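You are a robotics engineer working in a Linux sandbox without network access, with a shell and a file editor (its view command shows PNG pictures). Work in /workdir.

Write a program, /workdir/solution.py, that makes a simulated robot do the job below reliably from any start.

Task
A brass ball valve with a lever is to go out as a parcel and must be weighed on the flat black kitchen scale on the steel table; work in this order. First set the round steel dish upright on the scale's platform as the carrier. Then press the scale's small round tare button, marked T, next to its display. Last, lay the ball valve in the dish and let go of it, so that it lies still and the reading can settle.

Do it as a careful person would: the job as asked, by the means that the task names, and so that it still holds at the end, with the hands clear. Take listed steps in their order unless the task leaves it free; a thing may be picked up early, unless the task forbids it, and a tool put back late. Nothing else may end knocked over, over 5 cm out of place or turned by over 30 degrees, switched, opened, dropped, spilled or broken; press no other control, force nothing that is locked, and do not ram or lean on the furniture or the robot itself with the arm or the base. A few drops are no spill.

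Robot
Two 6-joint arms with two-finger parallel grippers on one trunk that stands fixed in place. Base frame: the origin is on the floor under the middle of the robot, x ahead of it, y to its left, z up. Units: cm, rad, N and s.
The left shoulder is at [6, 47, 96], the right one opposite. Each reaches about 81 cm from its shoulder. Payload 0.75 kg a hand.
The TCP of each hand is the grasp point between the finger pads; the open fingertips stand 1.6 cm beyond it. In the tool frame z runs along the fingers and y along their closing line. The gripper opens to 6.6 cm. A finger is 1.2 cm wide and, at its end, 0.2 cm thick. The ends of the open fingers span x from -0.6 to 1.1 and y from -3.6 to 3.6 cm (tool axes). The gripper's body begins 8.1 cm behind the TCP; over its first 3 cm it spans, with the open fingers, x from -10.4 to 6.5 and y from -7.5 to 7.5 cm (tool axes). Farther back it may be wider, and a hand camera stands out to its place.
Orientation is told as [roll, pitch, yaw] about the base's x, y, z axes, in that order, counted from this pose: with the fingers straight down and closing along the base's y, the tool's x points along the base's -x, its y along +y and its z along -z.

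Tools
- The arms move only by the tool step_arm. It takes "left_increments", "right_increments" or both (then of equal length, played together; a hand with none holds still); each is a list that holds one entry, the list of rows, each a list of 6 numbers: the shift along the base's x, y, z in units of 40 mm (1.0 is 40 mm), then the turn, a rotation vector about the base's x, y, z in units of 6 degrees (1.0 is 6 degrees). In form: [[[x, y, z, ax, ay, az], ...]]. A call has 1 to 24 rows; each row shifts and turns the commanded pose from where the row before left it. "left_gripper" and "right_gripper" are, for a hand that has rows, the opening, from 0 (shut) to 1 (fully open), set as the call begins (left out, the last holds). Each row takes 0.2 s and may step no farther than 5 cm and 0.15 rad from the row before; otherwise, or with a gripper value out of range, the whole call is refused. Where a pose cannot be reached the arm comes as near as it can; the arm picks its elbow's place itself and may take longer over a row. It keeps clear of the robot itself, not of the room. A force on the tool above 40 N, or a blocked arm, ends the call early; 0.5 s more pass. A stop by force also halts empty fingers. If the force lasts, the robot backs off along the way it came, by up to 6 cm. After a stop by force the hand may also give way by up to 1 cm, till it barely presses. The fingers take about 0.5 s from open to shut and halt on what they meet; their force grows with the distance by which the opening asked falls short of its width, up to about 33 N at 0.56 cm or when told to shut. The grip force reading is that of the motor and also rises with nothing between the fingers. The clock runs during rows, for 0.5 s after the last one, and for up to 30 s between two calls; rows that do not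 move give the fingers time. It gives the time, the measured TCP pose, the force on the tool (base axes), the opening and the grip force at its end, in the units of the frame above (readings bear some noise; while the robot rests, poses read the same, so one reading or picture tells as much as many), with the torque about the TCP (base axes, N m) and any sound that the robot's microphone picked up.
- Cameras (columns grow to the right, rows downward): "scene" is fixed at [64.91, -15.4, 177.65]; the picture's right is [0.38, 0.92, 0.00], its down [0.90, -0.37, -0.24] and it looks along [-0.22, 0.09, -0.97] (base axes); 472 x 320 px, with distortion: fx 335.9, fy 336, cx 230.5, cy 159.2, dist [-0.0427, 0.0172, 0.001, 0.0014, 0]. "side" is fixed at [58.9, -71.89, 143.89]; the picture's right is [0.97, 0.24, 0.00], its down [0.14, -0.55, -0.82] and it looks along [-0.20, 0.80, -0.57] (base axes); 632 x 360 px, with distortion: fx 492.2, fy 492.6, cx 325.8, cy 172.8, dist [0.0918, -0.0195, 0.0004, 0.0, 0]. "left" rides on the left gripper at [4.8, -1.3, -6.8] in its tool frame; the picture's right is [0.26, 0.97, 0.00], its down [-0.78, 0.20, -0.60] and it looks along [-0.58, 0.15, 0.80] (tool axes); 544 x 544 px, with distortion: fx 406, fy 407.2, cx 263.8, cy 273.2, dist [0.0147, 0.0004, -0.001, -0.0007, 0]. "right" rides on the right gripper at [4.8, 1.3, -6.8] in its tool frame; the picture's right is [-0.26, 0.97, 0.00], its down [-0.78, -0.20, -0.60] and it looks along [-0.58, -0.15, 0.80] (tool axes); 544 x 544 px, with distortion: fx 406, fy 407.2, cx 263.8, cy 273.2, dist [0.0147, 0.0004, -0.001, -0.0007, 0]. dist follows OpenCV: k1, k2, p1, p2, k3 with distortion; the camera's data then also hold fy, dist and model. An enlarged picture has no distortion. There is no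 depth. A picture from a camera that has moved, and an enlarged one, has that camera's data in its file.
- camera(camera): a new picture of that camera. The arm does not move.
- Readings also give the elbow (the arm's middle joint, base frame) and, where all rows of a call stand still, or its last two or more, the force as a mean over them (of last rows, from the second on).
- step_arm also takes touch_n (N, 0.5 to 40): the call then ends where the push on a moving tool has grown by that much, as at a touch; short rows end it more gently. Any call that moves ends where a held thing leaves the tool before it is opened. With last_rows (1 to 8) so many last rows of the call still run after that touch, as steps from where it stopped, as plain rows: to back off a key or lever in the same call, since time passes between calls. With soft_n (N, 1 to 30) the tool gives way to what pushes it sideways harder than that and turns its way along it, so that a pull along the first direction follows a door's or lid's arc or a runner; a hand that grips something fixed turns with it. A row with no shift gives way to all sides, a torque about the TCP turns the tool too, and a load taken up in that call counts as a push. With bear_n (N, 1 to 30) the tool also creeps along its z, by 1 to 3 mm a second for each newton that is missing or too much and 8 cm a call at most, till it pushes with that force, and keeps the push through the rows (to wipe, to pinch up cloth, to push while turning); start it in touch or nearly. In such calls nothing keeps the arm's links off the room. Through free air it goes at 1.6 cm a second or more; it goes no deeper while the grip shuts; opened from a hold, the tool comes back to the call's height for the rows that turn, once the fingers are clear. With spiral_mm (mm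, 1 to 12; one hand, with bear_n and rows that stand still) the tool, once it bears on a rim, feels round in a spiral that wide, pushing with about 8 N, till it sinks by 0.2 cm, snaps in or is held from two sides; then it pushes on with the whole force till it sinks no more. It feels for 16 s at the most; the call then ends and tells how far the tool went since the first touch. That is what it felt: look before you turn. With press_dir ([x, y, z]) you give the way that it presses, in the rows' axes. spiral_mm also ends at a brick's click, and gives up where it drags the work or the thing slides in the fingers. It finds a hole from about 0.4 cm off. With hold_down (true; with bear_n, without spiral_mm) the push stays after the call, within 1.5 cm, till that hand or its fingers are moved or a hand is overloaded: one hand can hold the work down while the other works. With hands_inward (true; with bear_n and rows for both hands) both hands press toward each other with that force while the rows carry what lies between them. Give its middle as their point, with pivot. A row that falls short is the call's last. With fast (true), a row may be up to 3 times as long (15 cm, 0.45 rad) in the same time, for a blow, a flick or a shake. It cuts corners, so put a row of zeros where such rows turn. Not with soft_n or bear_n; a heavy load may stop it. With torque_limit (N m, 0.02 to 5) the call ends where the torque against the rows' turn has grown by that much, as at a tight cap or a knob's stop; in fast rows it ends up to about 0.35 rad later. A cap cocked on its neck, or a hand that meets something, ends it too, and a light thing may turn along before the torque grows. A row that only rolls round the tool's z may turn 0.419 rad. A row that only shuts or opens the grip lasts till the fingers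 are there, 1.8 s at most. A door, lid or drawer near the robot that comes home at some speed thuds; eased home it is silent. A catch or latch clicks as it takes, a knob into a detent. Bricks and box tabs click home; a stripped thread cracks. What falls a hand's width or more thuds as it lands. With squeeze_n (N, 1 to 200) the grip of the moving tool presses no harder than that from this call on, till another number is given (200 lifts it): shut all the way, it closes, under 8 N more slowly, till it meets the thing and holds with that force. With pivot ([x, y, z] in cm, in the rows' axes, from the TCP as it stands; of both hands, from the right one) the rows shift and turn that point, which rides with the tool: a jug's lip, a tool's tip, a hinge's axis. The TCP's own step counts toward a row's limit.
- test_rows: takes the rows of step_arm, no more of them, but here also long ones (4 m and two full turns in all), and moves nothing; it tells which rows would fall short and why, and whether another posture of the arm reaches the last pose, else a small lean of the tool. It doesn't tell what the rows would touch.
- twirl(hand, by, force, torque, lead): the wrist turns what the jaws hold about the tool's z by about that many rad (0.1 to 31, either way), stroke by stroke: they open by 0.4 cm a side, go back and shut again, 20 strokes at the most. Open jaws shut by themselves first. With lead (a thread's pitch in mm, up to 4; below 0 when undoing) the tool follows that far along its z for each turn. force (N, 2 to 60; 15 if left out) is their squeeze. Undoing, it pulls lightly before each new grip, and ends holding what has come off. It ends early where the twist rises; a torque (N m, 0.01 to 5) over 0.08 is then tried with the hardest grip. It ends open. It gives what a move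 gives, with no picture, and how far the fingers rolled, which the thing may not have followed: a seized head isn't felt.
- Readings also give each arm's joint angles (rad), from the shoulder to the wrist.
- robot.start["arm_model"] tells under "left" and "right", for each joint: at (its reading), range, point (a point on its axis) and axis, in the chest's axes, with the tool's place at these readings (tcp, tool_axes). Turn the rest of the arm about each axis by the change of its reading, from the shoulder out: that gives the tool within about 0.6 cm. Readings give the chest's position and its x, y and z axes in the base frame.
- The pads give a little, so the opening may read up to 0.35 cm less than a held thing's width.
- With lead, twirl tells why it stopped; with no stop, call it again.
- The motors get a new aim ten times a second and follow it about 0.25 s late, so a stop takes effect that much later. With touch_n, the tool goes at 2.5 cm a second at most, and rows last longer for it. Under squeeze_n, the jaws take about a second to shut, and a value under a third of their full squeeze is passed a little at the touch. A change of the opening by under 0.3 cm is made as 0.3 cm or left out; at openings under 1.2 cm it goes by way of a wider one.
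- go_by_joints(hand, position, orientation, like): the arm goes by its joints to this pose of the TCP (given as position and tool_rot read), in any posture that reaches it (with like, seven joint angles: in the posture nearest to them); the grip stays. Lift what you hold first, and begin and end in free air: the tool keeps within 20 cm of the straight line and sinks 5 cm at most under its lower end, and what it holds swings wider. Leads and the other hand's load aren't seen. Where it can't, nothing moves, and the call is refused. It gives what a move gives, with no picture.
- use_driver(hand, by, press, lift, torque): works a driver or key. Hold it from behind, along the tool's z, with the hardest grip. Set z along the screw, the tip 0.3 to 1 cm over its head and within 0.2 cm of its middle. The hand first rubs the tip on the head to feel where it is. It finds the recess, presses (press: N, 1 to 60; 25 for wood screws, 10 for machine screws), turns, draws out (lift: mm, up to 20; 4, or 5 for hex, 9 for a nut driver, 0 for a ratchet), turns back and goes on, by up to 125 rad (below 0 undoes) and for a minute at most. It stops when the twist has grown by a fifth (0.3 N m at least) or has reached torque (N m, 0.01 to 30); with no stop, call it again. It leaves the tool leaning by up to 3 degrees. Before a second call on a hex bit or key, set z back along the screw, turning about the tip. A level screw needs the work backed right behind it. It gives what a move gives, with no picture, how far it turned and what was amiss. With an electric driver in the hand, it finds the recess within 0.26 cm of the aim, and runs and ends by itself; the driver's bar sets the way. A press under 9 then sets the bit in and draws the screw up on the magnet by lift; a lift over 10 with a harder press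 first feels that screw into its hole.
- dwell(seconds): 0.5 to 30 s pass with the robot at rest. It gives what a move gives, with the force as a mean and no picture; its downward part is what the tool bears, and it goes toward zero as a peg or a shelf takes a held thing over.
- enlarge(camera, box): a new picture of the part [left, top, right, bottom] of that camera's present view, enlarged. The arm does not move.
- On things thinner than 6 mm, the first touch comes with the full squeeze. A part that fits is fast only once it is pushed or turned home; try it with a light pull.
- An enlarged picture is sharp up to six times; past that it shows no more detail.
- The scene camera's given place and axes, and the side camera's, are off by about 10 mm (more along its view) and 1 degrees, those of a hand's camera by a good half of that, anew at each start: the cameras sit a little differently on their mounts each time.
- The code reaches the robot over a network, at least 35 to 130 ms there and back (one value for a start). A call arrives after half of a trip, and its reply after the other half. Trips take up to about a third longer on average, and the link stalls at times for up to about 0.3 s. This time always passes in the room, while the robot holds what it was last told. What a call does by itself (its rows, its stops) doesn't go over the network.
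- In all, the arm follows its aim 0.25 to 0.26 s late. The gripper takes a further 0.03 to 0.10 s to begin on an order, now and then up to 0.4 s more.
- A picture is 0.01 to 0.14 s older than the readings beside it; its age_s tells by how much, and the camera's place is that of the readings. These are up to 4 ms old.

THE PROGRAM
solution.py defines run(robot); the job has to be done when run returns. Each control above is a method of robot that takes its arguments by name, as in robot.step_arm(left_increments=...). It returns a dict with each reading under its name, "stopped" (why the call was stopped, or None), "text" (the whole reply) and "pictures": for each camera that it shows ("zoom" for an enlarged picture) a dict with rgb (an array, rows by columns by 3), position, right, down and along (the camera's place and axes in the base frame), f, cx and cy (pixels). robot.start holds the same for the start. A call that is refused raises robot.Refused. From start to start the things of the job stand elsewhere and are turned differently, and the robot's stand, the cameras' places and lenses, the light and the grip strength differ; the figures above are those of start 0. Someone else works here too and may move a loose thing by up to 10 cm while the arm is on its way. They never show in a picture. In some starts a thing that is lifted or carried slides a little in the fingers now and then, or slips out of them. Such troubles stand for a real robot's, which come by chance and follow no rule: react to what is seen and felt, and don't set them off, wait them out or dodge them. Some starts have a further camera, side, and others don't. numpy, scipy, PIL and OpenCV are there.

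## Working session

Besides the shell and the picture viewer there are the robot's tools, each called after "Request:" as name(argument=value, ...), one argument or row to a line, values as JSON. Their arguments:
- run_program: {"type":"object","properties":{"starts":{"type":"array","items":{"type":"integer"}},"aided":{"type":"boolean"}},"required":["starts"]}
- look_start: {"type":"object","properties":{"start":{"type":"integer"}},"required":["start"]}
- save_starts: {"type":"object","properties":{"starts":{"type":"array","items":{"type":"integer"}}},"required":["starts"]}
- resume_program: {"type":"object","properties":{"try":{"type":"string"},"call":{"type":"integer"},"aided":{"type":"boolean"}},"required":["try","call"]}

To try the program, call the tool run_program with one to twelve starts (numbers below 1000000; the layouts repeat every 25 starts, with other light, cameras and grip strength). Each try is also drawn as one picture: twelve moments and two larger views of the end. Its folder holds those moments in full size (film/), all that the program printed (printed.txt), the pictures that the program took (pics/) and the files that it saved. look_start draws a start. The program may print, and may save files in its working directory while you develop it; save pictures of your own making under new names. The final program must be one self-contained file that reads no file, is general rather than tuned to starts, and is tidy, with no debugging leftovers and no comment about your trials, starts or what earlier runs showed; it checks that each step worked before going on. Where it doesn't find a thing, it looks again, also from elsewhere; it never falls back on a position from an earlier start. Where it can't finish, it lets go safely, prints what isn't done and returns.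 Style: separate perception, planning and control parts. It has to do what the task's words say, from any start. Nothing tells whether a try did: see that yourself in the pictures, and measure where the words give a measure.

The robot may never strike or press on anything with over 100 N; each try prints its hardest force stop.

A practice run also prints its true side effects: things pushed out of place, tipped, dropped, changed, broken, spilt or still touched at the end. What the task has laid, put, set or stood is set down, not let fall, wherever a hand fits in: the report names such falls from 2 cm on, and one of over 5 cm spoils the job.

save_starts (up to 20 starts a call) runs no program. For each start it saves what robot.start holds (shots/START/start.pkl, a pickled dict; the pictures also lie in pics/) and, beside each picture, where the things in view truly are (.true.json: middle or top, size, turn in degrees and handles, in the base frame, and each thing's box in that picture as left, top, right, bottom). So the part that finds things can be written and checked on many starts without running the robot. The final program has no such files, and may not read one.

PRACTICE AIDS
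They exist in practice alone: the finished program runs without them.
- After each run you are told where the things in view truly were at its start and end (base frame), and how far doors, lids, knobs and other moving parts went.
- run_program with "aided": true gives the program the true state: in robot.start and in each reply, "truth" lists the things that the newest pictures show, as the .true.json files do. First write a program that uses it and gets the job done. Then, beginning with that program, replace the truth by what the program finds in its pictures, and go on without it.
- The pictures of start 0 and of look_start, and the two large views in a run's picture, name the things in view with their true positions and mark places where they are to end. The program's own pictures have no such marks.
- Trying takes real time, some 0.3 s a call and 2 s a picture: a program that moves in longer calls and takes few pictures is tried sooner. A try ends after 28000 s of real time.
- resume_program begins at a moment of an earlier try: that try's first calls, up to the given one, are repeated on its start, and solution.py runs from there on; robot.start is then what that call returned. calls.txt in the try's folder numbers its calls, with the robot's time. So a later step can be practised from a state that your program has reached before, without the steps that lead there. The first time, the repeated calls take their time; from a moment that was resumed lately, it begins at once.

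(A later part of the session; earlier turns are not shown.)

```bash
cd /workdir && cat src/b_perception.py
```

```text
# ===================================================================================== Perception
# A model is fitted with eight numbers: a turn of the camera about its pivot (3), and the thing's
# shift (3), turn about the vertical and roll about its own x. Each has a spread that tells how
# far it may be off; a spread of nought holds it fixed.

def spreads(camera=0.0, level=0.0, height=0.0, yaw=0.0, roll=0.0):
    return np.array([camera, camera, camera, level, level, height, yaw, roll])


def displaced(pose, change):
    upright = turn("z", change[..., 6]) @ shift(*-origin(pose)) @ pose @ turn("x", change[..., 7])
    upright[..., :3, 3] = origin(pose) + change[..., 3:6]
    return upright


@dataclass
class Sighting:
    pose: np.ndarray
    camera_turn: np.ndarray
    score: float


class View:
    """A picture without distortion, and where its camera is."""

    def __init__(self, picture):
        self.focal = np.array([picture["f"], picture.get("fy", picture["f"])], float)
        self.centre = np.array([picture["cx"], picture["cy"]], float)
        lens = np.array([[self.focal[0], 0, self.centre[0]],
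                         [0, self.focal[1], self.centre[1]], [0, 0, 1]])
        self.size = picture["rgb"].shape[1::-1]
        distortion = np.array(picture.get("dist", np.zeros(5)), float)
        maps = cv2.initUndistortRectifyMap(lens, distortion, None, lens, self.size, cv2.CV_32FC1)
        self.rgb = cv2.remap(np.asarray(picture["rgb"], np.float32), *maps, cv2.INTER_LINEAR,
                             borderMode=cv2.BORDER_REPLICATE)
        self.clear = np.pad(np.ones((self.size[1] - 6, self.size[0] - 6), np.uint8), 3)
        u, _, v = np.linalg.svd(np.array([picture[k] for k in ("right", "down", "along")]).T)
        self.pose = shift(*picture["position"])
        self.pose[:3, :3] = u @ v
        self.pivot = origin(self.pose).copy()
        grey = cv2.GaussianBlur(self.rgb.mean(2), (0, 0), 0.8)
        self.slope = np.stack(np.gradient(grey)[::-1], -1)

    def relative(self, pose, change):
        """The thing's pose in the camera's frame, with both changed."""
        return inverse(twisted(self.pose, change[..., :3], self.pivot)) @ displaced(pose, change)

    def pinhole(self, points):
        return self.centre + self.focal * points[..., :2] / np.maximum(points[..., 2:], 0.3)

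    def pixels(self, points):
        return self.pinhole(apply(inverse(self.pose), points))

    def on_level(self, pixels, height):
        """Where the rays through these pixels meet a level plane."""
        flat = (np.asarray(pixels) - self.centre) / self.focal
        rays = np.concatenate([flat, np.ones_like(flat[..., :1])], -1) @ self.pose[:3, :3].T
        eye = origin(self.pose)
        return eye + rays * (height - eye[2]) / np.minimum(rays[..., 2:], -0.02)

    def pixels_per_cm(self, point):
        return self.focal[0] / max(apply(inverse(self.pose), point)[2], 3.0)

    def lookup(self, image, pixels):
        """The image's values at the nearest pixels."""
        column = np.clip(pixels[..., 0] + 0.5, 0, self.size[0] - 1).astype(int)
        row = np.clip(pixels[..., 1] + 0.5, 0, self.size[1] - 1).astype(int)
        return image[row, column]

    def shows(self, points):
        return self.lookup(self.clear, self.pixels(points)) > 0

    def cover(self, points):
        """Leave what lies behind the hull of these points out of all fits."""
        hull = cv2.convexHull(self.pixels(points).clip(-9e3, 9e3).astype(np.int32))
        cv2.fillConvexPoly(self.clear, hull, 0)
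        cv2.polylines(self.clear, [hull], True, 0, 9)

    def tints(self):
        """Green over blue and red over green, as logarithms and without the colour cast."""
        log = np.log(cv2.GaussianBlur(self.rgb, (0, 0), 0.7) + 12)
        tints = np.stack([log[..., 1] - log[..., 2], log[..., 0] - log[..., 1]])
        neutral = (self.rgb.max(2) < 245) & (self.rgb.min(2) > 60) & (tints[0] < 0.4)
        if neutral.sum() > 100:
            tints -= np.median(tints[:, neutral], 1)[:, None, None]
        return tints


def solve(residuals, change, spread, steps):
    """A Gauss-Newton step on a batched residual function, with the spreads as a prior."""
    free = np.flatnonzero(spread)
    probes = np.tile(change, (len(free) + 1, 1))
    probes[np.arange(1, len(probes)), free] += steps[free]
    values = residuals(probes)
    slopes = (values[1:] - values[0]) / steps[free, None]
    prior = spread[free] ** -2.0
    result = change.copy()
    result[free] -= np.linalg.solve(slopes @ slopes.T + np.diag(prior),
                                    slopes @ values[0] + prior * change[free])
    return result


class Outline:
    """Edges as points and tangents; a side of 1 is brighter on the right hand, 0 is unknown."""

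    def __init__(self, *curves):
        self.points = np.concatenate([(c[1:] + c[:-1]) / 2 for c, _ in curves])
        tangents = np.concatenate([np.diff(c, axis=0) for c, _ in curves])
        self.tangents = tangents / np.linalg.norm(tangents, axis=1, keepdims=True)
        self.sides = np.concatenate([np.full(len(c) - 1, side) for c, side in curves])

    def project(self, view, relative, stride=1):
        """Pixels and unit normals of the points."""
        pixels = view.pinhole(apply(relative, self.points[::stride]))
        along = view.pinhole(apply(relative, (self.points + 0.02 * self.tangents)[::stride]))
        along -= pixels
        along /= np.linalg.norm(along, axis=-1, keepdims=True) + 1e-9
        return pixels, along[..., ::-1] * (-1, 1)

    def edges(self, view, relative, span):
        """For each point the best edge within span pixels: where, its normal, seen, found."""
        pixels, normals = self.project(view, relative)
        offsets = np.arange(-span - 0.5, span + 0.6, 0.5)
        probes = (pixels[:, None] + offsets[:, None] * normals[:, None]).astype(np.float32)
        slope = cv2.remap(view.slope, probes[..., 0], probes[..., 1], cv2.INTER_LINEAR)
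        across = (slope * normals[:, None]).sum(-1)
        strength = np.where(self.sides[:, None], across * self.sides[:, None], abs(across))
        strength *= abs(across) > 0.85 * np.linalg.norm(slope, axis=-1)
        before, middle, after = strength[:, :-2], strength[:, 1:-1], strength[:, 2:]
        peaks = middle * ((middle >= before) & (middle >= after) & (middle > 1.5))
        merit = np.sqrt(peaks) * np.exp(-0.5 * (offsets[1:-1] / span) ** 2)
        best = np.arange(len(pixels)), merit.argmax(1)
        bend = np.minimum(before[best] - 2 * middle[best] + after[best], -1e-6)
        offset = offsets[1 + best[1]] + (0.25 * (before[best] - after[best]) / bend).clip(-.3, .3)
        seen = view.lookup(view.clear, pixels) > 0
        places = pixels + offset[:, None] * normals
        return places, normals, seen, seen & (merit[best] > 0)

    def refine(self, view, pose, change, spread, span):
        """Draw the outline onto the picture's edges; gives the change and how well it lies."""
        while True:
            places, normals, seen, found = self.edges(view, view.relative(pose, change), span)
            if found.sum() < 12:
                return change, 0.0

            def misses(changes):
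                pixels = view.pinhole(apply(view.relative(pose, changes), self.points[found]))
                return ((pixels - places[found]) * normals[found]).sum(-1)

            if span <= 1.5:
                close = np.exp(-0.5 * misses(change) ** 2).sum()
                return change, close / max(seen.sum(), 0.45 * len(seen))
            for _ in range(2):
                noise = np.hypot(0.3 * span, misses(change)) * np.sqrt(found.sum() / 40)
                change = solve(lambda c: misses(c) / noise, change, spread, np.full(8, 1e-4))
            span = max(1.5, 0.72 * span)

    def promising(self, view, pose, changes, tolerance, count):
        """Those of the changes that best line the outline up with the picture's blurred edges."""
        slope = view.slope / np.sqrt((view.slope ** 2).sum(-1, keepdims=True) + 16)
        slope = slope * view.clear[..., None]
        x, y = slope[..., 0], slope[..., 1]
        field = cv2.GaussianBlur(np.dstack([x * x - y * y, 2 * x * y, x * x + y * y]),
                                 (0, 0), tolerance)
        field = field[..., :2] / (field[..., 2:] + 0.25 / tolerance)
        field = np.where(view.clear[..., None], field, 0)
        stride = max(1, len(self.points) // 56)
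        merits, places = [], []
        for part in np.array_split(changes, len(changes) // 4000 + 1):
            pixels, normals = self.project(view, view.relative(pose, part), stride)
            x, y, here = normals[..., 0], normals[..., 1], view.lookup(field, pixels)
            seen = np.maximum(view.lookup(view.clear, pixels).mean(-1), 0.7)
            merits.append((here[..., 0] * (x * x - y * y) + here[..., 1] * 2 * x * y).mean(-1) / seen)
            places.append(pixels[:, ::12].astype(np.float32))
        merits, places = np.concatenate(merits), np.concatenate(places)
        chosen = []
        for index in np.argsort(-merits)[:600]:
            if all(abs(places[index] - places[other]).max() > tolerance for other in chosen):
                chosen.append(index)
                if len(chosen) == count:
                    break
        return changes[chosen]

    def fit(self, view, pose, spread, samples=12000, tolerance=0.8):
        """The best fit near a pose; tolerance (cm) is how closely the search has to hit it."""
        span = float(np.clip(tolerance * view.pixels_per_cm(origin(pose)), 2.5, 16))
        changes = spread * np.random.default_rng(0).uniform(-2, 2, (samples, 8))
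        seeds = self.promising(view, pose, changes, 0.7 * span, 14)
        fits = [self.refine(view, pose, seed, spread, 1.5 * span) for seed in (np.zeros(8), *seeds)]
        change, score = max(fits, key=lambda fit: fit[1] - 0.004 * (
            (fit[0] / np.maximum(spread, 1e-6)) ** 2).sum())
        return Sighting(displaced(pose, change), change[:3], score)


def circle(centre, radius, count):
    angle = np.linspace(0, 2 * np.pi, count + 1)
    return centre + radius * np.stack([np.cos(angle), np.sin(angle), 0 * angle], -1)


def line(first, second, count):
    return np.linspace(first, second, count + 1)


def rounded_box(centre, half, radius, step):
    """The sides and corners of a level box, counter-clockwise, as separate curves."""
    signs = np.array([(1, 1, 0), (-1, 1, 0), (-1, -1, 0), (1, -1, 0)])
    hubs = centre + signs * (half[0] - radius, half[1] - radius, 0)
    arcs = [circle(hub, radius, 20)[5 * i:5 * i + 6] for i, hub in enumerate(hubs)]
    ends = [(arcs[i - 1][-1], arcs[i][0]) for i in range(4)]
    sides = [line(a, b, int(np.linalg.norm(a - b) / step)) for a, b in ends]
    return sides + (arcs if radius else [])


def scale_outline(eye=None):
    """The scale's top; given the eye (scale frame), without edges that show their flank."""
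    rim = rounded_box(np.zeros(3), SCALE_HALF, 2.0, 0.45)
    if eye is not None:
        rim = [c for c in rim if np.cross(c[-1] - c[0], eye - c[0])[2] > -np.linalg.norm(c[-1] - c[0])]
    window = rounded_box(np.array(DISPLAY), DISPLAY_HALF, 0.0, 0.25)
    return Outline(*[(curve, 1) for curve in rim], *[(curve, -1) for curve in window])


def dish_outline(eye):
    """The dish's rim, and as much of its floor's edge as the eye (dish frame) sees over the rim."""
    floor = circle((0, 0, DISH_FLOOR_EDGE), DISH_FLOOR, 90)
    over_rim = floor + (eye - floor) * (DISH_HEIGHT - DISH_FLOOR_EDGE) / (eye[2] - DISH_FLOOR_EDGE)
    seen = np.flatnonzero(np.linalg.norm(over_rim[:-1, :2], axis=1) < DISH_RIM - 0.3)
    return Outline((circle((0, 0, DISH_HEIGHT), DISH_RIM, 110), 0),
                   *[(floor[i:i + 2], 0) for i in seen])


def finger_outline(opening):
    """The edges of both fingers that the hand's camera sees against the room (tool frame)."""
    curves = []
    for side, corners in zip((1, -1), finger_corners(opening, (0.0, 0.3, 2.6, 4.0))):
        curves += [(line(corners[1, 1, 1], corners[2, 1, 1], 23), side),
                   (line(corners[0, 0, 0] + (0.15, 0, 0), corners[0, 1, 0] - (0.15, 0, 0), 12), side),
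                   (line(corners[3, 0, 0], corners[1, 0, 0], 25), side)]
    return Outline(*curves)


def rings(*sections, sides=12):
    """Points round the x axis, for sections given as place and radius."""
    angle = np.arange(sides) * 2 * np.pi / sides
    return np.concatenate([np.stack([x + 0 * angle, radius * np.sin(angle), radius * np.cos(angle)], -1)
                           for x, radius in sections])


def slab(outline, low, high):
    """A level plate with this half outline, mirrored in y."""
    return np.array([(x, side * y, z) for x, y in outline for side in (-1, 1) for z in (low, high)])


# The valve's convex parts (two nuts, body, stem, lever, grip), each with its tone in brass_tones.
VALVE_PARTS = (
    (rings((-VALVE_HALF, 1.38), (-4.1, 1.53), (-1.72, 1.53), sides=6), 1.0),
    (rings((1.72, 1.53), (4.1, 1.53), (VALVE_HALF, 1.38), sides=6), 1.0),
    (rings((-1.72, 1.15), (-0.6, VALVE_RADIUS), (0.6, VALVE_RADIUS), (1.72, 1.15)), 0.0),
    (rings((1.5, 0.75), (2.7, 0.75), (3.45, 0.5), sides=8)[:, ::-1], 0.0),
    (slab(((0.0, 0.7), (1.63, 0.7)), 2.7, 2.9), 0.0),
    (slab(((1.63, 0.81), (3.55, 0.81), (4.1, 0.57), (4.35, 0.2)), 2.95, 3.45), 1.6),
)


def ramp(values, low, high):
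    return np.clip((values - low) / (high - low), 0, 1)


def brass_tones(view):
    """About 1 on brass, 1.6 on the lever's yellow grip and 0 elsewhere."""
    yellow, red = view.tints()
    yellow = yellow - 1.5 * np.maximum(red - 0.3, 0)
    return (ramp(yellow, 0.12, 0.28) + 0.6 * ramp(yellow, 0.44, 0.58)).astype(np.float32)


class ValvePatch:
    """The part of a picture round a guessed place, compared with renderings of the valve."""
    SIZE, PIXELS_PER_CM = 256, 14.0

    def __init__(self, view, tones, place):
        self.view = view
        self.zoom = self.PIXELS_PER_CM / view.pixels_per_cm(place)
        self.corner = view.pixels(place) - self.SIZE / 2 / self.zoom
        warp = np.c_[self.zoom * np.eye(2), -self.zoom * self.corner]
        trust = view.clear * (1 - 0.7 * ramp(view.rgb.min(2), 200, 235) * (tones < 0.5))
        self.tones, self.trust = (
            cv2.pyrDown(cv2.warpAffine(image.astype(np.float32), warp, (self.SIZE, self.SIZE)))
            for image in (tones, trust))

    def render(self, relative):
        image = np.zeros((self.SIZE, self.SIZE), np.float32)
        parts = [(apply(relative, points), tone) for points, tone in VALVE_PARTS]
        for points, tone in sorted(parts, key=lambda part: -np.linalg.norm(part[0].mean(0))):
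            pixels = ((self.view.pinhole(points) - self.corner) * self.zoom).clip(-2000, 2000)
            hull = cv2.convexHull((16 * pixels).astype(np.int32))
            cv2.fillConvexPoly(image, hull, tone, cv2.LINE_8, 4)
        return cv2.pyrDown(image)

    def likeness(self, pose, change):
        drawn = self.render(self.view.relative(pose, change))
        near = cv2.GaussianBlur(drawn, (0, 0), 9) > 0.01
        weight = self.trust * np.where(near, 1.0, 0.3)
        shown = (drawn * (self.trust > 0.1)).sum() / (drawn.sum() + 1e-6)
        overlap = 2 * (weight * drawn * self.tones).sum()
        return min(1, shown / 0.5) * overlap / ((weight * (drawn ** 2 + self.tones ** 2)).sum() + 1e-6)

    def slide(self, pose):
        """The pose moved over the table to where it best covers the patch, and its merit."""
        drawn = cv2.pyrDown(self.render(self.view.relative(pose, np.zeros(8))))[12:-12, 12:-12]
        tones, trust = (cv2.pyrDown(image) for image in (self.tones * self.trust, self.trust))
        merit = (2 * cv2.matchTemplate(tones, drawn, cv2.TM_CCORR)
                 - cv2.matchTemplate(trust, drawn ** 2, cv2.TM_CCORR))
        _, best, _, where = cv2.minMaxLoc(merit)
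        pixel = self.view.pixels(origin(pose)) + (np.array(where) - 12) * 4 / self.zoom
        return best, shift(*(self.view.on_level(pixel, pose[2, 3]) - origin(pose))) @ pose

    def refine(self, pose, spread):
        reach = self.view.focal[0] / self.view.pixels_per_cm(origin(pose))
        change = np.zeros(8)
        for blur in (3.0, 3.0, 2.0, 2.0, 1.4, 1.4, 1.0, 1.0, 1.0):
            def misses(changes):
                return np.array([cv2.GaussianBlur(self.trust * (self.render(relative) - self.tones),
                                                  (0, 0), blur).ravel()
                                 for relative in self.view.relative(pose, changes)]) * blur / 4

            steps = 0.07 * blur * np.array([*[1 / reach] * 3, 1, 1, 1, 0.3, 0.4])
            change = solve(misses, change, spread, steps)
        return Sighting(displaced(pose, change), change[:3], self.likeness(pose, change))


def fit_valve(view, tones, place, spread):
    """The best fit of the valve near a place, standing on its foot or lying on a side."""
    patch = ValvePatch(view, tones, place)
    fits = []
    for roll, count, doubt in ((0.0, 3, 0.0), (105 * DEG, 1, 0.03), (-105 * DEG, 1, 0.03)):
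        poses = shift(*place) @ turn("z", np.arange(0, 360, 15) * DEG) @ turn("x", roll)
        seeds = sorted(map(patch.slide, poses), key=lambda seed: -seed[0])[:count]
        free = spread + spreads(yaw=30 * DEG, roll=20 * DEG if roll else 0.0)
        for _, pose in seeds:
            fit = patch.refine(pose, free)
            fits.append(replace(fit, score=fit.score - doubt))
    return max(fits, key=lambda fit: fit.score)


def brass_places(view, tones, height):
    """Places on a level where brass shows, each fit for the valve's middle; likeliest first."""
    count, _, stats, centres = cv2.connectedComponentsWithStats(
        ((tones > 0.6) & (view.clear > 0)).astype(np.uint8))
    places = view.on_level(centres[1:], height + 0.8)
    areas = np.array([stats[i + 1, cv2.CC_STAT_AREA] / view.pixels_per_cm(places[i]) ** 2
                      for i in range(count - 1)])
    groups = []
    free = (areas > 0.3) & (areas < 60) & (abs(places[:, 0] - 58) < 40) & (abs(places[:, 1]) < 65)
    while free.any() and len(groups) < 5:
        largest = np.flatnonzero(free)[areas[free].argmax()]
        apart = np.linalg.norm(centres[1:] - centres[1 + largest], axis=1)
        group = free & (apart < 8 * view.pixels_per_cm(places[largest]))
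        middle = np.average(centres[1:][group], 0, np.sqrt(areas[group]))
        groups.append(view.on_level(middle, height + 0.8) - (0, 0, 0.8))
        free &= ~group
    return groups


def find_valve(view, height, spread):
    """The valve anywhere in the view, with its bore near this height, or None."""
    tones = brass_tones(view)
    fits = [fit_valve(view, tones, place, spread + spreads(level=3.0))
            for place in brass_places(view, tones, height)]
    return max((fit for fit in fits if fit.score > 0.7), key=lambda fit: fit.score, default=None)


def find_dish(view, guess, spread):
    """The dish within twice the spread of a guess, or None."""
    outline = dish_outline(apply(inverse(guess), origin(view.pose)))
    rough = outline.fit(view, guess, spread, samples=int(8000 + 150 * spread[3] ** 2))
    outline = dish_outline(apply(inverse(rough.pose), origin(view.pose)))
    start = np.r_[rough.camera_turn, origin(rough.pose) - origin(guess), 0, 0]
    change, score = outline.refine(view, guess, start, spread, 3.0)
    return Sighting(displaced(guess, change), change[:3], score) if score > 0.55 else None


def find_scale(view, guess, spread):
    """The scale within twice the spread of a guess, or None."""
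    if spread[6] > 10 * DEG:
        rough = scale_outline().fit(view, guess, spread, int(20000 + 500 * spread[3] ** 2), 1.3)
        near = np.minimum(spread, spreads(np.inf, 1.0, np.inf, 3 * DEG))
        fits = [find_scale(view, rough.pose @ turn("z", angle), near) for angle in (0, np.pi)]
        return max(filter(None, fits), key=lambda fit: fit.score, default=None)
    fit = scale_outline(apply(inverse(guess), origin(view.pose))).fit(view, guess, spread)
    window = Outline(*[(c, -1) for c in rounded_box(np.array(DISPLAY), DISPLAY_HALF, 0.0, 0.25)])
    found = window.edges(view, view.relative(fit.pose, np.r_[fit.camera_turn, np.zeros(5)]), 2.0)[3]
    return fit if fit.score > 0.55 and found.mean() > 0.5 else None


def find_bottle(view, table):
    """The red bottle's pose, by where its flanks and foot border on something else, or None."""
    yellow, red = view.tints()
    red = ramp(red - np.maximum(yellow, 0), 0.35, 0.7)
    x, y = grid(np.arange(30, 95, 0.4), np.arange(-65, 55, 0.4))
    feet = np.stack([x, y, np.full(len(x), table + 1.0)], -1)
    feet = feet[view.lookup(cv2.dilate(red, np.ones((9, 9))), view.pixels(feet)) > 0.5]
    if not len(feet):
        return None
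    index, yaw = grid(np.arange(len(feet)), np.arange(0, 180, 20) * DEG)
    poses = shift(*(feet[index] - (0, 0, 1)).T) @ turn("z", yaw)
    eye = apply(inverse(poses), origin(view.pose)[None])[:, 0]
    borders = [(side, z, 0.97) for side in (-90, 90) for z in (0.8, 2.0, 3.2, 12.5, 14.0)]
    borders += [(side, 0.1, 0.9) for side in (-50, -25, 0, 25, 50)]
    side, z, width = np.array(borders).T
    angle = np.arctan2(eye[:, 1], eye[:, 0])[:, None] + side * DEG
    outward = np.stack([np.cos(angle), np.sin(angle)], -1)
    edge = outward * np.square(BOTTLE_HALF)
    edge *= (width / np.linalg.norm(outward * BOTTLE_HALF, axis=-1))[..., None]
    contrast, seen = 0.0, True
    for step, sign in ((-0.7, 0.5), (-0.3, 0.5), (0.3, -0.5), (0.8, -0.5)):
        points = np.concatenate([edge + step * outward, np.zeros_like(edge[..., :1]) + z[:, None]], -1)
        pixels = view.pixels(apply(poses, points))
        contrast = contrast + sign * view.lookup(red, pixels)
        seen = seen & (view.lookup(view.clear, pixels) > 0)
    score = (contrast * seen).sum(1) / np.maximum(seen.sum(1), 11)
    best = score.argmax()
    return Sighting(poses[best], np.zeros(3), score[best]) if score[best] > 0.4 else None


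def read_display(view, scale):
    """Whether the display shows "0 g": True or False, or None where it can't be read."""
    down, right = grid(np.arange(1.05, -1.05, -0.025), np.arange(2.85, -2.85, -0.025))
    points = apply(scale, DISPLAY + np.stack([down, right, 0 * down], -1))
    if not view.shows(points).all():
        return None
    pixels = view.pixels(points).astype(np.float32).reshape(len(np.unique(down)), -1, 2)
    grey = cv2.remap(view.rgb.mean(2), pixels[..., 0], pixels[..., 1], cv2.INTER_LINEAR)
    grey = cv2.GaussianBlur(grey, (0, 0), 1.2)
    depth = cv2.morphologyEx(grey, cv2.MORPH_BLACKHAT, np.ones((19, 19)))
    ink = (depth > max(0.5 * np.percentile(depth, 98), 8)).astype(np.uint8)
    _, labels, stats, _ = cv2.connectedComponentsWithStats(ink)
    glyphs = sorted((left, i) for i, (left, _, _, _, area) in enumerate(stats) if i and area > 90)
    if len(glyphs) < 2:
        return None
    first = labels == glyphs[0][1]
    rings_, nesting = cv2.findContours(first.astype(np.uint8), cv2.RETR_CCOMP, cv2.CHAIN_APPROX_NONE)
    holes = [cv2.boundingRect(c)[3] for c, link in zip(rings_, nesting[0]) if link[3] >= 0]
    return len(glyphs) == 2 and max(holes, default=0) > 0.55 * first.any(1).sum()
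```

```bash
cd /workdir && cat src/c_planning.py
```

```text
# ======================================================================================= Planning
# Every pose of a hand gets a strain: well under 1 when it is easy, and rising steeply toward the
# end of the arm's reach, the joints' limits and anything that the hand could touch.

STRAIN_LIMIT = 14.0


@dataclass
class World:
    """Where things are believed to be."""
    table: float = TABLE_HEIGHT
    scale: np.ndarray = None
    dish: np.ndarray = None
    valve: np.ndarray = None
    bottle: np.ndarray = None
    proven_top: np.ndarray = None  # corners of an area that is known to be table

    def without(self, name):
        return replace(self, **{name: None})

    def over_scale(self, pose):
        return self.scale is not None and bool(
            (abs(apply(inverse(self.scale), origin(pose))[:2]) < SCALE_HALF).all())

    def dish_is_placed(self):
        return distance(self.dish, self.scale @ shift(*PAN)) < 1.6

    def valve_is_in_dish(self):
        return self.valve is not None and distance(self.valve, self.dish) < 4.0

    def resting_height(self, name, pose):
        """The height that the pose of the dish or the valve has when it rests at this place."""
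        height = self.table + SCALE_HEIGHT * self.over_scale(pose)
        if name == "dish":
            return height
        if self.dish is not None and distance(pose, self.dish) < DISH_FLOOR:
            height = self.dish[2, 3] + 0.3
        return height + VALVE_BORE_HEIGHT

    def gap_to_supports(self, points):
        gap = points[..., 2] - self.table
        if self.scale is not None:
            local = apply(inverse(self.scale), points)
            beside = np.linalg.norm(np.maximum(abs(local[..., :2]) - SCALE_HALF, 0), axis=-1)
            gap = np.minimum(gap, np.where(beside > 0, np.hypot(beside, local[..., 2].clip(0)),
                                           local[..., 2]))
        return gap

    def gap_to_things(self, points):
        gap = np.full(points.shape[:-1], np.inf)
        if self.dish is not None:
            local = apply(inverse(self.dish), points)
            section = np.stack([np.linalg.norm(local[..., :2], axis=-1), local[..., 2]], -1)
            gap = np.minimum(gap, gap_to_bar(section, (6.1, 0.3), (7.2, DISH_HEIGHT), 0.2))
        if self.valve is not None:
            gap = np.minimum(gap, gap_to_valve(apply(inverse(self.valve), points)))
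        if self.bottle is not None:
            local = apply(inverse(self.bottle), points)
            local[..., 2] -= local[..., 2].clip(0, BOTTLE_HEIGHT - 1)
            half = BOTTLE_HALF[0] - BOTTLE_HALF[1]
            gap = np.minimum(gap, gap_to_bar(local, (-half, 0, 0), (half, 0, 0), BOTTLE_HALF[1]))
        return gap


def gap_to_bar(points, first, second, radius):
    points, axis = points - first, np.subtract(second, first)
    share = (points @ axis / (axis @ axis)).clip(0, 1)
    return np.linalg.norm(points - share[..., None] * axis, axis=-1) - radius


def gap_to_lever(points):
    return gap_to_bar(points, (0, 0, 2.8), (3.7, 0, 3.1), 0.8)


def gap_to_valve(points):
    return np.minimum(gap_to_bar(points, (-3.1, 0, 0), (3.1, 0, 0), 1.6), gap_to_lever(points))


def hand_balls(opening):
    """The hand as balls in the tool frame: centres, radii, and how near the table each may come."""
    fingers = finger_corners(opening, (0.0, 1.5, 3.0, 5.0))
    allowance = np.broadcast_to(np.array([1.5, 0.9, 0.3, 0.0])[:, None, None], fingers.shape[:-1])
    body = [(0, side * (opening / 2 + 0.7), -6.0, 1.8) for side in (-1, 1)]
    body += [(x, y, -9.2, 1.2) for x in (-1.5, 1.5) for y in (-6.4, -3.6, 3.6, 6.4)]
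    body += [(5.2, y, -7.5, 1.2) for y in (-1.4, 1.4)]
    body += [(0, 0, -10.5, 3.3), (-7.8, 0, -11.0, 3.2), (0, 0, -15.5, 3.5), (0, 0, -21.0, 4.5)]
    body = np.array(body)
    return (np.concatenate([fingers.reshape(-1, 3), body[:, :3]]),
            np.r_[np.zeros(allowance.size), body[:, 3]], np.r_[allowance.ravel(), 0 * body[:, 3]])


def thing_balls(name):
    """The dish or the valve as centres and radii of balls in its own frame."""
    if name == "dish":
        rims = [circle((0, 0, DISH_HEIGHT - 0.3), DISH_RIM - 0.3, 16), circle((0, 0, 0.3), 5.9, 16)]
        return np.concatenate(rims), 0.3
    return np.array([(-3.0, 0, 0), (0, 0, 0), (3.0, 0, 0), (3.0, 0, 2.0)]), VALVE_RADIUS


class Linkage:
    """An arm's geometry. The joints: waist, shoulder, elbow, forearm roll, wrist bend and roll."""
    UPPER_ARM, FOREARM, HAND = 30.585, 30.005, 19.97

    def __init__(self, shoulder):
        self.shoulder = np.asarray(shoulder, float)
        self.skew = np.zeros(3)  # the turn from the tool's axes as they read to the true ones

    def as_read(self, tool):
        return twisted(tool, -self.skew)

    def stretch(self, reading):
        return np.linalg.norm(apply(reading, (0, 0, -self.HAND)) - self.shoulder, axis=-1)

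    def bearing(self, pose):
        offset = origin(pose) - self.shoulder
        return np.arctan2(offset[..., 1], offset[..., 0])

    def joints(self, reading):
        a, b = self.UPPER_ARM, self.FOREARM
        x, y, z = np.moveaxis(apply(reading, (0, 0, -self.HAND)) - self.shoulder, -1, 0)
        span = self.stretch(reading).clip(5.0, a + b - 0.01)
        waist = np.arctan2(y, x)
        shoulder = np.arctan2(z, np.hypot(x, y)) + np.arccos((a * a + span ** 2 - b * b) / (2 * a * span))
        elbow = np.arccos((span ** 2 - a * a - b * b) / (2 * a * b))
        wrist = turn("y", shoulder - elbow) @ turn("z", -waist) @ reading @ turn("y", -np.pi / 2)
        return np.stack([waist, shoulder, elbow, np.arctan2(wrist[..., 1, 0], -wrist[..., 2, 0]),
                         np.arccos(wrist[..., 0, 0].clip(-1, 1)),
                         np.arctan2(wrist[..., 0, 1], wrist[..., 0, 2])], -1)

    def reading(self, joints):
        waist, shoulder, elbow, forearm, bend, roll = np.moveaxis(joints, -1, 0)
        return (shift(*self.shoulder) @ turn("z", waist) @ turn("y", -shoulder)
                @ shift(self.UPPER_ARM, 0, 0) @ turn("y", elbow) @ shift(self.FOREARM, 0, 0)
                @ turn("x", forearm) @ turn("y", bend) @ turn("x", roll) @ shift(self.HAND, 0, 0)
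                @ turn("y", np.pi / 2))

    def strain(self, tool):
        reading = self.as_read(tool)
        stretch = self.stretch(reading)
        _, _, _, forearm, bend, roll = np.moveaxis(self.joints(reading), -1, 0)
        return (barrier(stretch - 58.6, 0.65) + barrier(30 - stretch, 2.0)
                + barrier(0.36 - bend, 0.06) + barrier(bend - 1.98, 0.06)
                + barrier(abs(forearm) - 1.6, 0.15) + barrier(abs(roll) - 2.5, 0.14))


def barrier(excess, width):
    return np.exp(np.minimum(excess / width, 12.0))


def strain(arm, world, tools, opening, margin=0.0, load=None):
    """The strain of tool poses; margin is extra room to keep, and load a Grip on a carried thing."""
    flat = tools.reshape(-1, 4, 4)
    total = arm.strain(flat)
    centres, radii, allowance = hand_balls(opening)
    reachable = np.flatnonzero(total < 20 * STRAIN_LIMIT)
    for part in np.array_split(reachable, len(reachable) // 4000 + 1):
        points = apply(flat[part], centres).reshape(-1, 3)
        gap = np.minimum(world.gap_to_supports(points).reshape(-1, len(radii)) + allowance,
                         world.gap_to_things(points).reshape(-1, len(radii))) - radii
        total[part] += barrier(1.2 + margin - gap.min(1), 0.5)
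        if load is not None:
            balls, radius = thing_balls(load.name)
            points = apply(flat[part] @ inverse(load.hold), balls).reshape(-1, 3)
            gap = np.minimum(world.gap_to_supports(points), world.gap_to_things(points)) - radius
            total[part] += barrier(1.2 - gap.reshape(-1, len(balls)).min(1), 0.4)
    return total.reshape(tools.shape[:-2])


@dataclass
class Grip:
    """A way to hold a thing; the tool's poses are given in the thing's level frame."""
    name: str
    take: np.ndarray  # as the fingers shut
    hold: np.ndarray  # when the thing, sagging a little, hangs level
    opening: float  # on the way in and out
    width: tuple  # the least and most that the shut fingers may read
    doubt: float  # how much less it is liked than the best of grips


def level_frame(pose):
    return shift(*origin(pose)) @ turn("z", heading(pose))


def is_upright(valve):
    return valve[2, 2] > 0.8


def grips_for(name, pose):
    """The dish is held by its wall; the valve by its body, or by the nut that the lever leaves free."""
    if name == "dish":
        return [Grip(name, *(turn("z", angle) @ shift(-6.9, 0, 3.0) @ leaning(0, lean * DEG, roll)
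                             @ shift(-0.25, 0, 0) for lean in (15, 19)), 4.2, (0.08, 0.9), 0.0)
                for angle in np.arange(0, 360, 15) * DEG for roll in (-np.pi / 2, np.pi / 2)]
    places = [(-2.95, (2.1, 3.2), 1.5)]
    if is_upright(pose):
        places += [(0.0, (2.8, 3.6), 0.0), (2.95, (2.1, 3.2), 2.5)]
    grips = []
    for (place, width, doubt) in places:
        for way, lean, opening in zip(*grid((0, np.pi), np.arange(0, 58, 7) * DEG, (FULL_OPENING, 5.0))):
            tool = shift(place, 0, 0) @ leaning(way, lean) @ shift(-0.25, 0, -0.6)
            fingers = apply(level_frame(pose) @ tool, finger_corners(width[1], np.arange(6.0)).reshape(-1, 3))
            if gap_to_lever(apply(inverse(pose), fingers)).min() > 0.3:
                grips.append(Grip(name, tool, tool, opening, width,
                                  doubt + lean ** 2 + 0.5 * (FULL_OPENING - opening)))
    return grips


def backed_off(tool):
    """The pose from which the open fingers go in, and to which they come out."""
    return shift(0, 0, 1.8) @ tool @ shift(0, 0, -5.0)


def carrying_lift(name, final):
    """How far above its resting place a thing is carried; the valve has to clear the dish's rim."""
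    return DISH_HEIGHT + 1.3 if final and name == "valve" else 2.0


def handling_strain(arm, world, grip, places, lift, taking):
    """The strain of taking a thing at these places, or of setting it down there."""
    tools = places @ (grip.take if taking else grip.hold)
    return np.maximum.reduce([strain(arm, world, poses, grip.opening)
                              for poses in (tools, shift(0, 0, lift) @ tools, backed_off(tools))])


def final_places(world, name):
    """Where the thing may end, and how much less each place is liked than the very middle."""
    yaws = np.arange(0, 360, 10) * DEG
    if name == "dish":
        return shift(*apply(world.scale, PAN)) @ turn("z", yaws), 0 * yaws
    yaw, along, across = grid(yaws, (-0.9, 0.0, 0.9), (-1.2, 0.0, 1.2))
    middle = shift(*origin(world.dish)[:2], world.resting_height(name, world.dish))
    return middle @ turn("z", yaw) @ shift(along, across, 0), 1.5 * along ** 2 + 0.5 * across ** 2


def spare_places(world, name):
    """Free places on the table where one hand can leave a thing for the other."""
    low, high = world.proven_top.min(0), world.proven_top.max(0)
    x, y = grid(np.arange(low[0], high[0], 2.5), np.arange(low[1], high[1], 2.5))
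    inside = np.array([cv2.pointPolygonTest(world.proven_top, (float(a), float(b)), True)
                       for a, b in zip(x, y)])
    height = world.table + (VALVE_BORE_HEIGHT if name == "valve" else 0.0)
    places = shift(x, y, height)[inside > (6.0 if name == "dish" else 4.0)]
    places = (places[:, None] @ turn("z", np.arange(0, 360, 15) * DEG)).reshape(-1, 4, 4)
    balls, radius = thing_balls(name)
    points, others = apply(places, balls), replace(world.without(name), table=-np.inf)
    room = (np.minimum(others.gap_to_supports(points), others.gap_to_things(points)) - radius).min(1)
    return places[room > 1.2], barrier(2.0 - room[room > 1.2], 0.8)


@dataclass
class Transfer:
    hand: str
    grip: Grip
    place: np.ndarray
    final: bool
    cost: float


class TransferPlanner:
    """Chooses hand, grip and place that bring a thing to its goal, or where another hand can."""
    RELAY_COST = 5.0

    def __init__(self, arms, world, name):
        self.arms, self.world, self.name = arms, world.without(name), name
        self.pose = getattr(world, name)
        self.finals, self.final_doubt = final_places(world, name)
        self.spares, self.spare_doubt = spare_places(world, name)
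        self.onward = None

    def costs(self, hand, grip, places, final=False, taking=False):
        lift = carrying_lift(self.name, final)
        cost = handling_strain(self.arms[hand], self.world, grip, places, lift, taking)
        return np.where(cost < STRAIN_LIMIT, cost, np.inf)

    def finish(self, hand, grip):
        cost = self.costs(hand, grip, self.finals, final=True) + self.final_doubt + self.swing(self.finals)
        return Transfer(hand, grip, self.finals[cost.argmin()], True, cost.min())

    def swing(self, places):
        angle = np.linalg.norm(rotation_between(level_frame(self.pose), places), axis=-1)
        return 0.2 * angle + 0.02 * distance(self.pose, places)

    def onward_costs(self):
        """For each spare place, the least cost of going on from there to the goal."""
        if self.onward is None:
            self.onward = np.full(len(self.spares), np.inf)
            grips = [grip for grip in grips_for(self.name, self.pose) if grip.opening != 5.0]
            for hand in self.arms:
                for grip in grips:
                    rest = grip.doubt + self.finish(hand, grip).cost
                    if np.isfinite(rest):
                        self.onward = np.minimum(
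                            self.onward, rest + self.costs(hand, grip, self.spares, taking=True))
        return self.onward

    def set_down(self, hand, grip):
        """The best place for the thing once it is held in this way."""
        best = self.finish(hand, grip)
        if best.cost > self.RELAY_COST and len(self.spares):
            useful = np.isfinite(self.onward_costs())
            if useful.any():
                places = self.spares[useful]
                cost = (self.RELAY_COST + self.costs(hand, grip, places) + self.swing(places)
                        + (self.onward + self.spare_doubt)[useful])
                if cost.min() < best.cost:
                    best = Transfer(hand, grip, places[cost.argmin()], False, cost.min())
        return best

    def plan(self, favourite=None):
        """The best transfer from where the thing is, or None."""
        takes = [(grip.doubt + float(self.costs(hand, grip, level_frame(self.pose), taking=True))
                  - 1.5 * (hand == favourite), hand, grip)
                 for hand in self.arms for grip in grips_for(self.name, self.pose)]
        best = None
        for cost, hand, grip in sorted(takes, key=lambda take: take[0]):
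            if cost >= (best.cost if best else np.inf):
                break
            transfer = self.set_down(hand, grip)
            if cost + transfer.cost < (best.cost if best else np.inf):
                best = replace(transfer, cost=cost + transfer.cost)
        return best


FINGERTIP = shift(-0.47, 0, -1.567)  # the tool's pose, seen from the tip of the shut fingers


def plan_press(arms, world):
    """The hand and the tool's pose with the shut fingers' tip on the tare button."""
    options = []
    for hand, arm in arms.items():
        button = world.scale @ shift(*BUTTON)
        way, lean = grid(np.arange(-60, 61, 15) * DEG, np.arange(0, 41, 5) * DEG)
        tools = shift(*origin(button)) @ leaning(arm.bearing(button) + way, lean) @ FINGERTIP
        cost = np.maximum(strain(arm, world, tools, 0.0), strain(arm, world, shift(0, 0, 4) @ tools, 0.0))
        cost += 0.3 * way ** 2 + 4 * lean ** 2
        options.append((cost.min(), hand, tools[cost.argmin()]))
    cost, hand, tool = min(options, key=lambda option: option[0])
    if cost > STRAIN_LIMIT:
        raise Setback("no hand reaches the tare button")
    return hand, tool


def plan_viewpoint(arm, world, mount, target, reach, like=None):
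    """A tool pose from which the camera sees a point from about reach cm, above the fingertips."""
    way, lean, factor = grid(np.arange(-90, 91, 15) * DEG, np.arange(-20, 46, 5) * DEG, (1, 1.2, 1.5, 1.9))
    place = shift(*target)
    in_tool = apply(mount, np.outer(reach * factor, (-0.03, -0.19, 0.98)))
    tools = place @ leaning(arm.bearing(place) + way, lean) @ shift(*-in_tool.T)
    cost = strain(arm, world, tools, FULL_OPENING, margin=2.5) + 2 * (factor - 1) + 1.5 * lean ** 2
    sight = np.linspace(origin(tools @ mount), target, 14, axis=1)
    cost += barrier(2.0 - World(bottle=world.bottle).gap_to_things(sight[:, :-4]).min(1), 1.0)
    cost += 0.4 * (abs(way) if like is None else np.linalg.norm(rotation_between(like, tools), axis=-1))
    if cost.min() > STRAIN_LIMIT:
        raise Setback("no place to look from")
    return tools[cost.argmin()]


def plan_route(arm, world, start, goal, opening, load=None):
    """Tool poses to pass on the way to a goal. A carried thing stays level and low."""
    random = np.random.default_rng(0)
    steps = np.linspace(0, 1, 13)[1:]
    margin = 0.0 if load else 1.0
    ends = strain(arm, world, np.stack([start, goal]), opening, margin, load)
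    for stops, count in ((1, 300), (2, 1500)):
        boldness = np.linspace(0, 1, count)[:, None, None]
        vias = blend(start, goal, np.sort(random.uniform(0.1, 0.9, (count, stops))))
        vias[..., :3, 3] += boldness * random.normal((0, 0, 2), (10, 10, 4), (count, stops, 3))
        tilt = 0.0 if load else 0.3
        vias = twisted(vias, boldness * random.normal(0, (tilt, tilt, 0.9 * stops), (count, stops, 3)))
        knots = np.concatenate([np.tile(start, (count, 1, 1, 1)), vias, np.tile(goal, (count, 1, 1, 1))], 1)
        paths = blend(knots[:, :-1, None], knots[:, 1:, None], steps).reshape(count, -1, 4, 4)
        strains = strain(arm, world, paths, opening, margin, load)
        legs = (np.linalg.norm(np.diff(origin(knots), axis=1), axis=-1)
                + 10 * np.linalg.norm(rotation_between(knots[:, :-1], knots[:, 1:]), axis=-1))
        effort = strains + (0.5 * (paths[..., 2, 3] - min(start[2, 3], goal[2, 3])) if load else 0.0)
        cost = ((1 + effort.reshape(count, stops + 1, -1).mean(-1)) * legs).sum(1)
        cost[strains.max(1) > max(STRAIN_LIMIT / 2, 1.3 * ends.max())] = np.inf
        if np.isfinite(cost.min()):
            return list(knots[cost.argmin(), 1:])
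    raise Setback("no free way for the hand")
```

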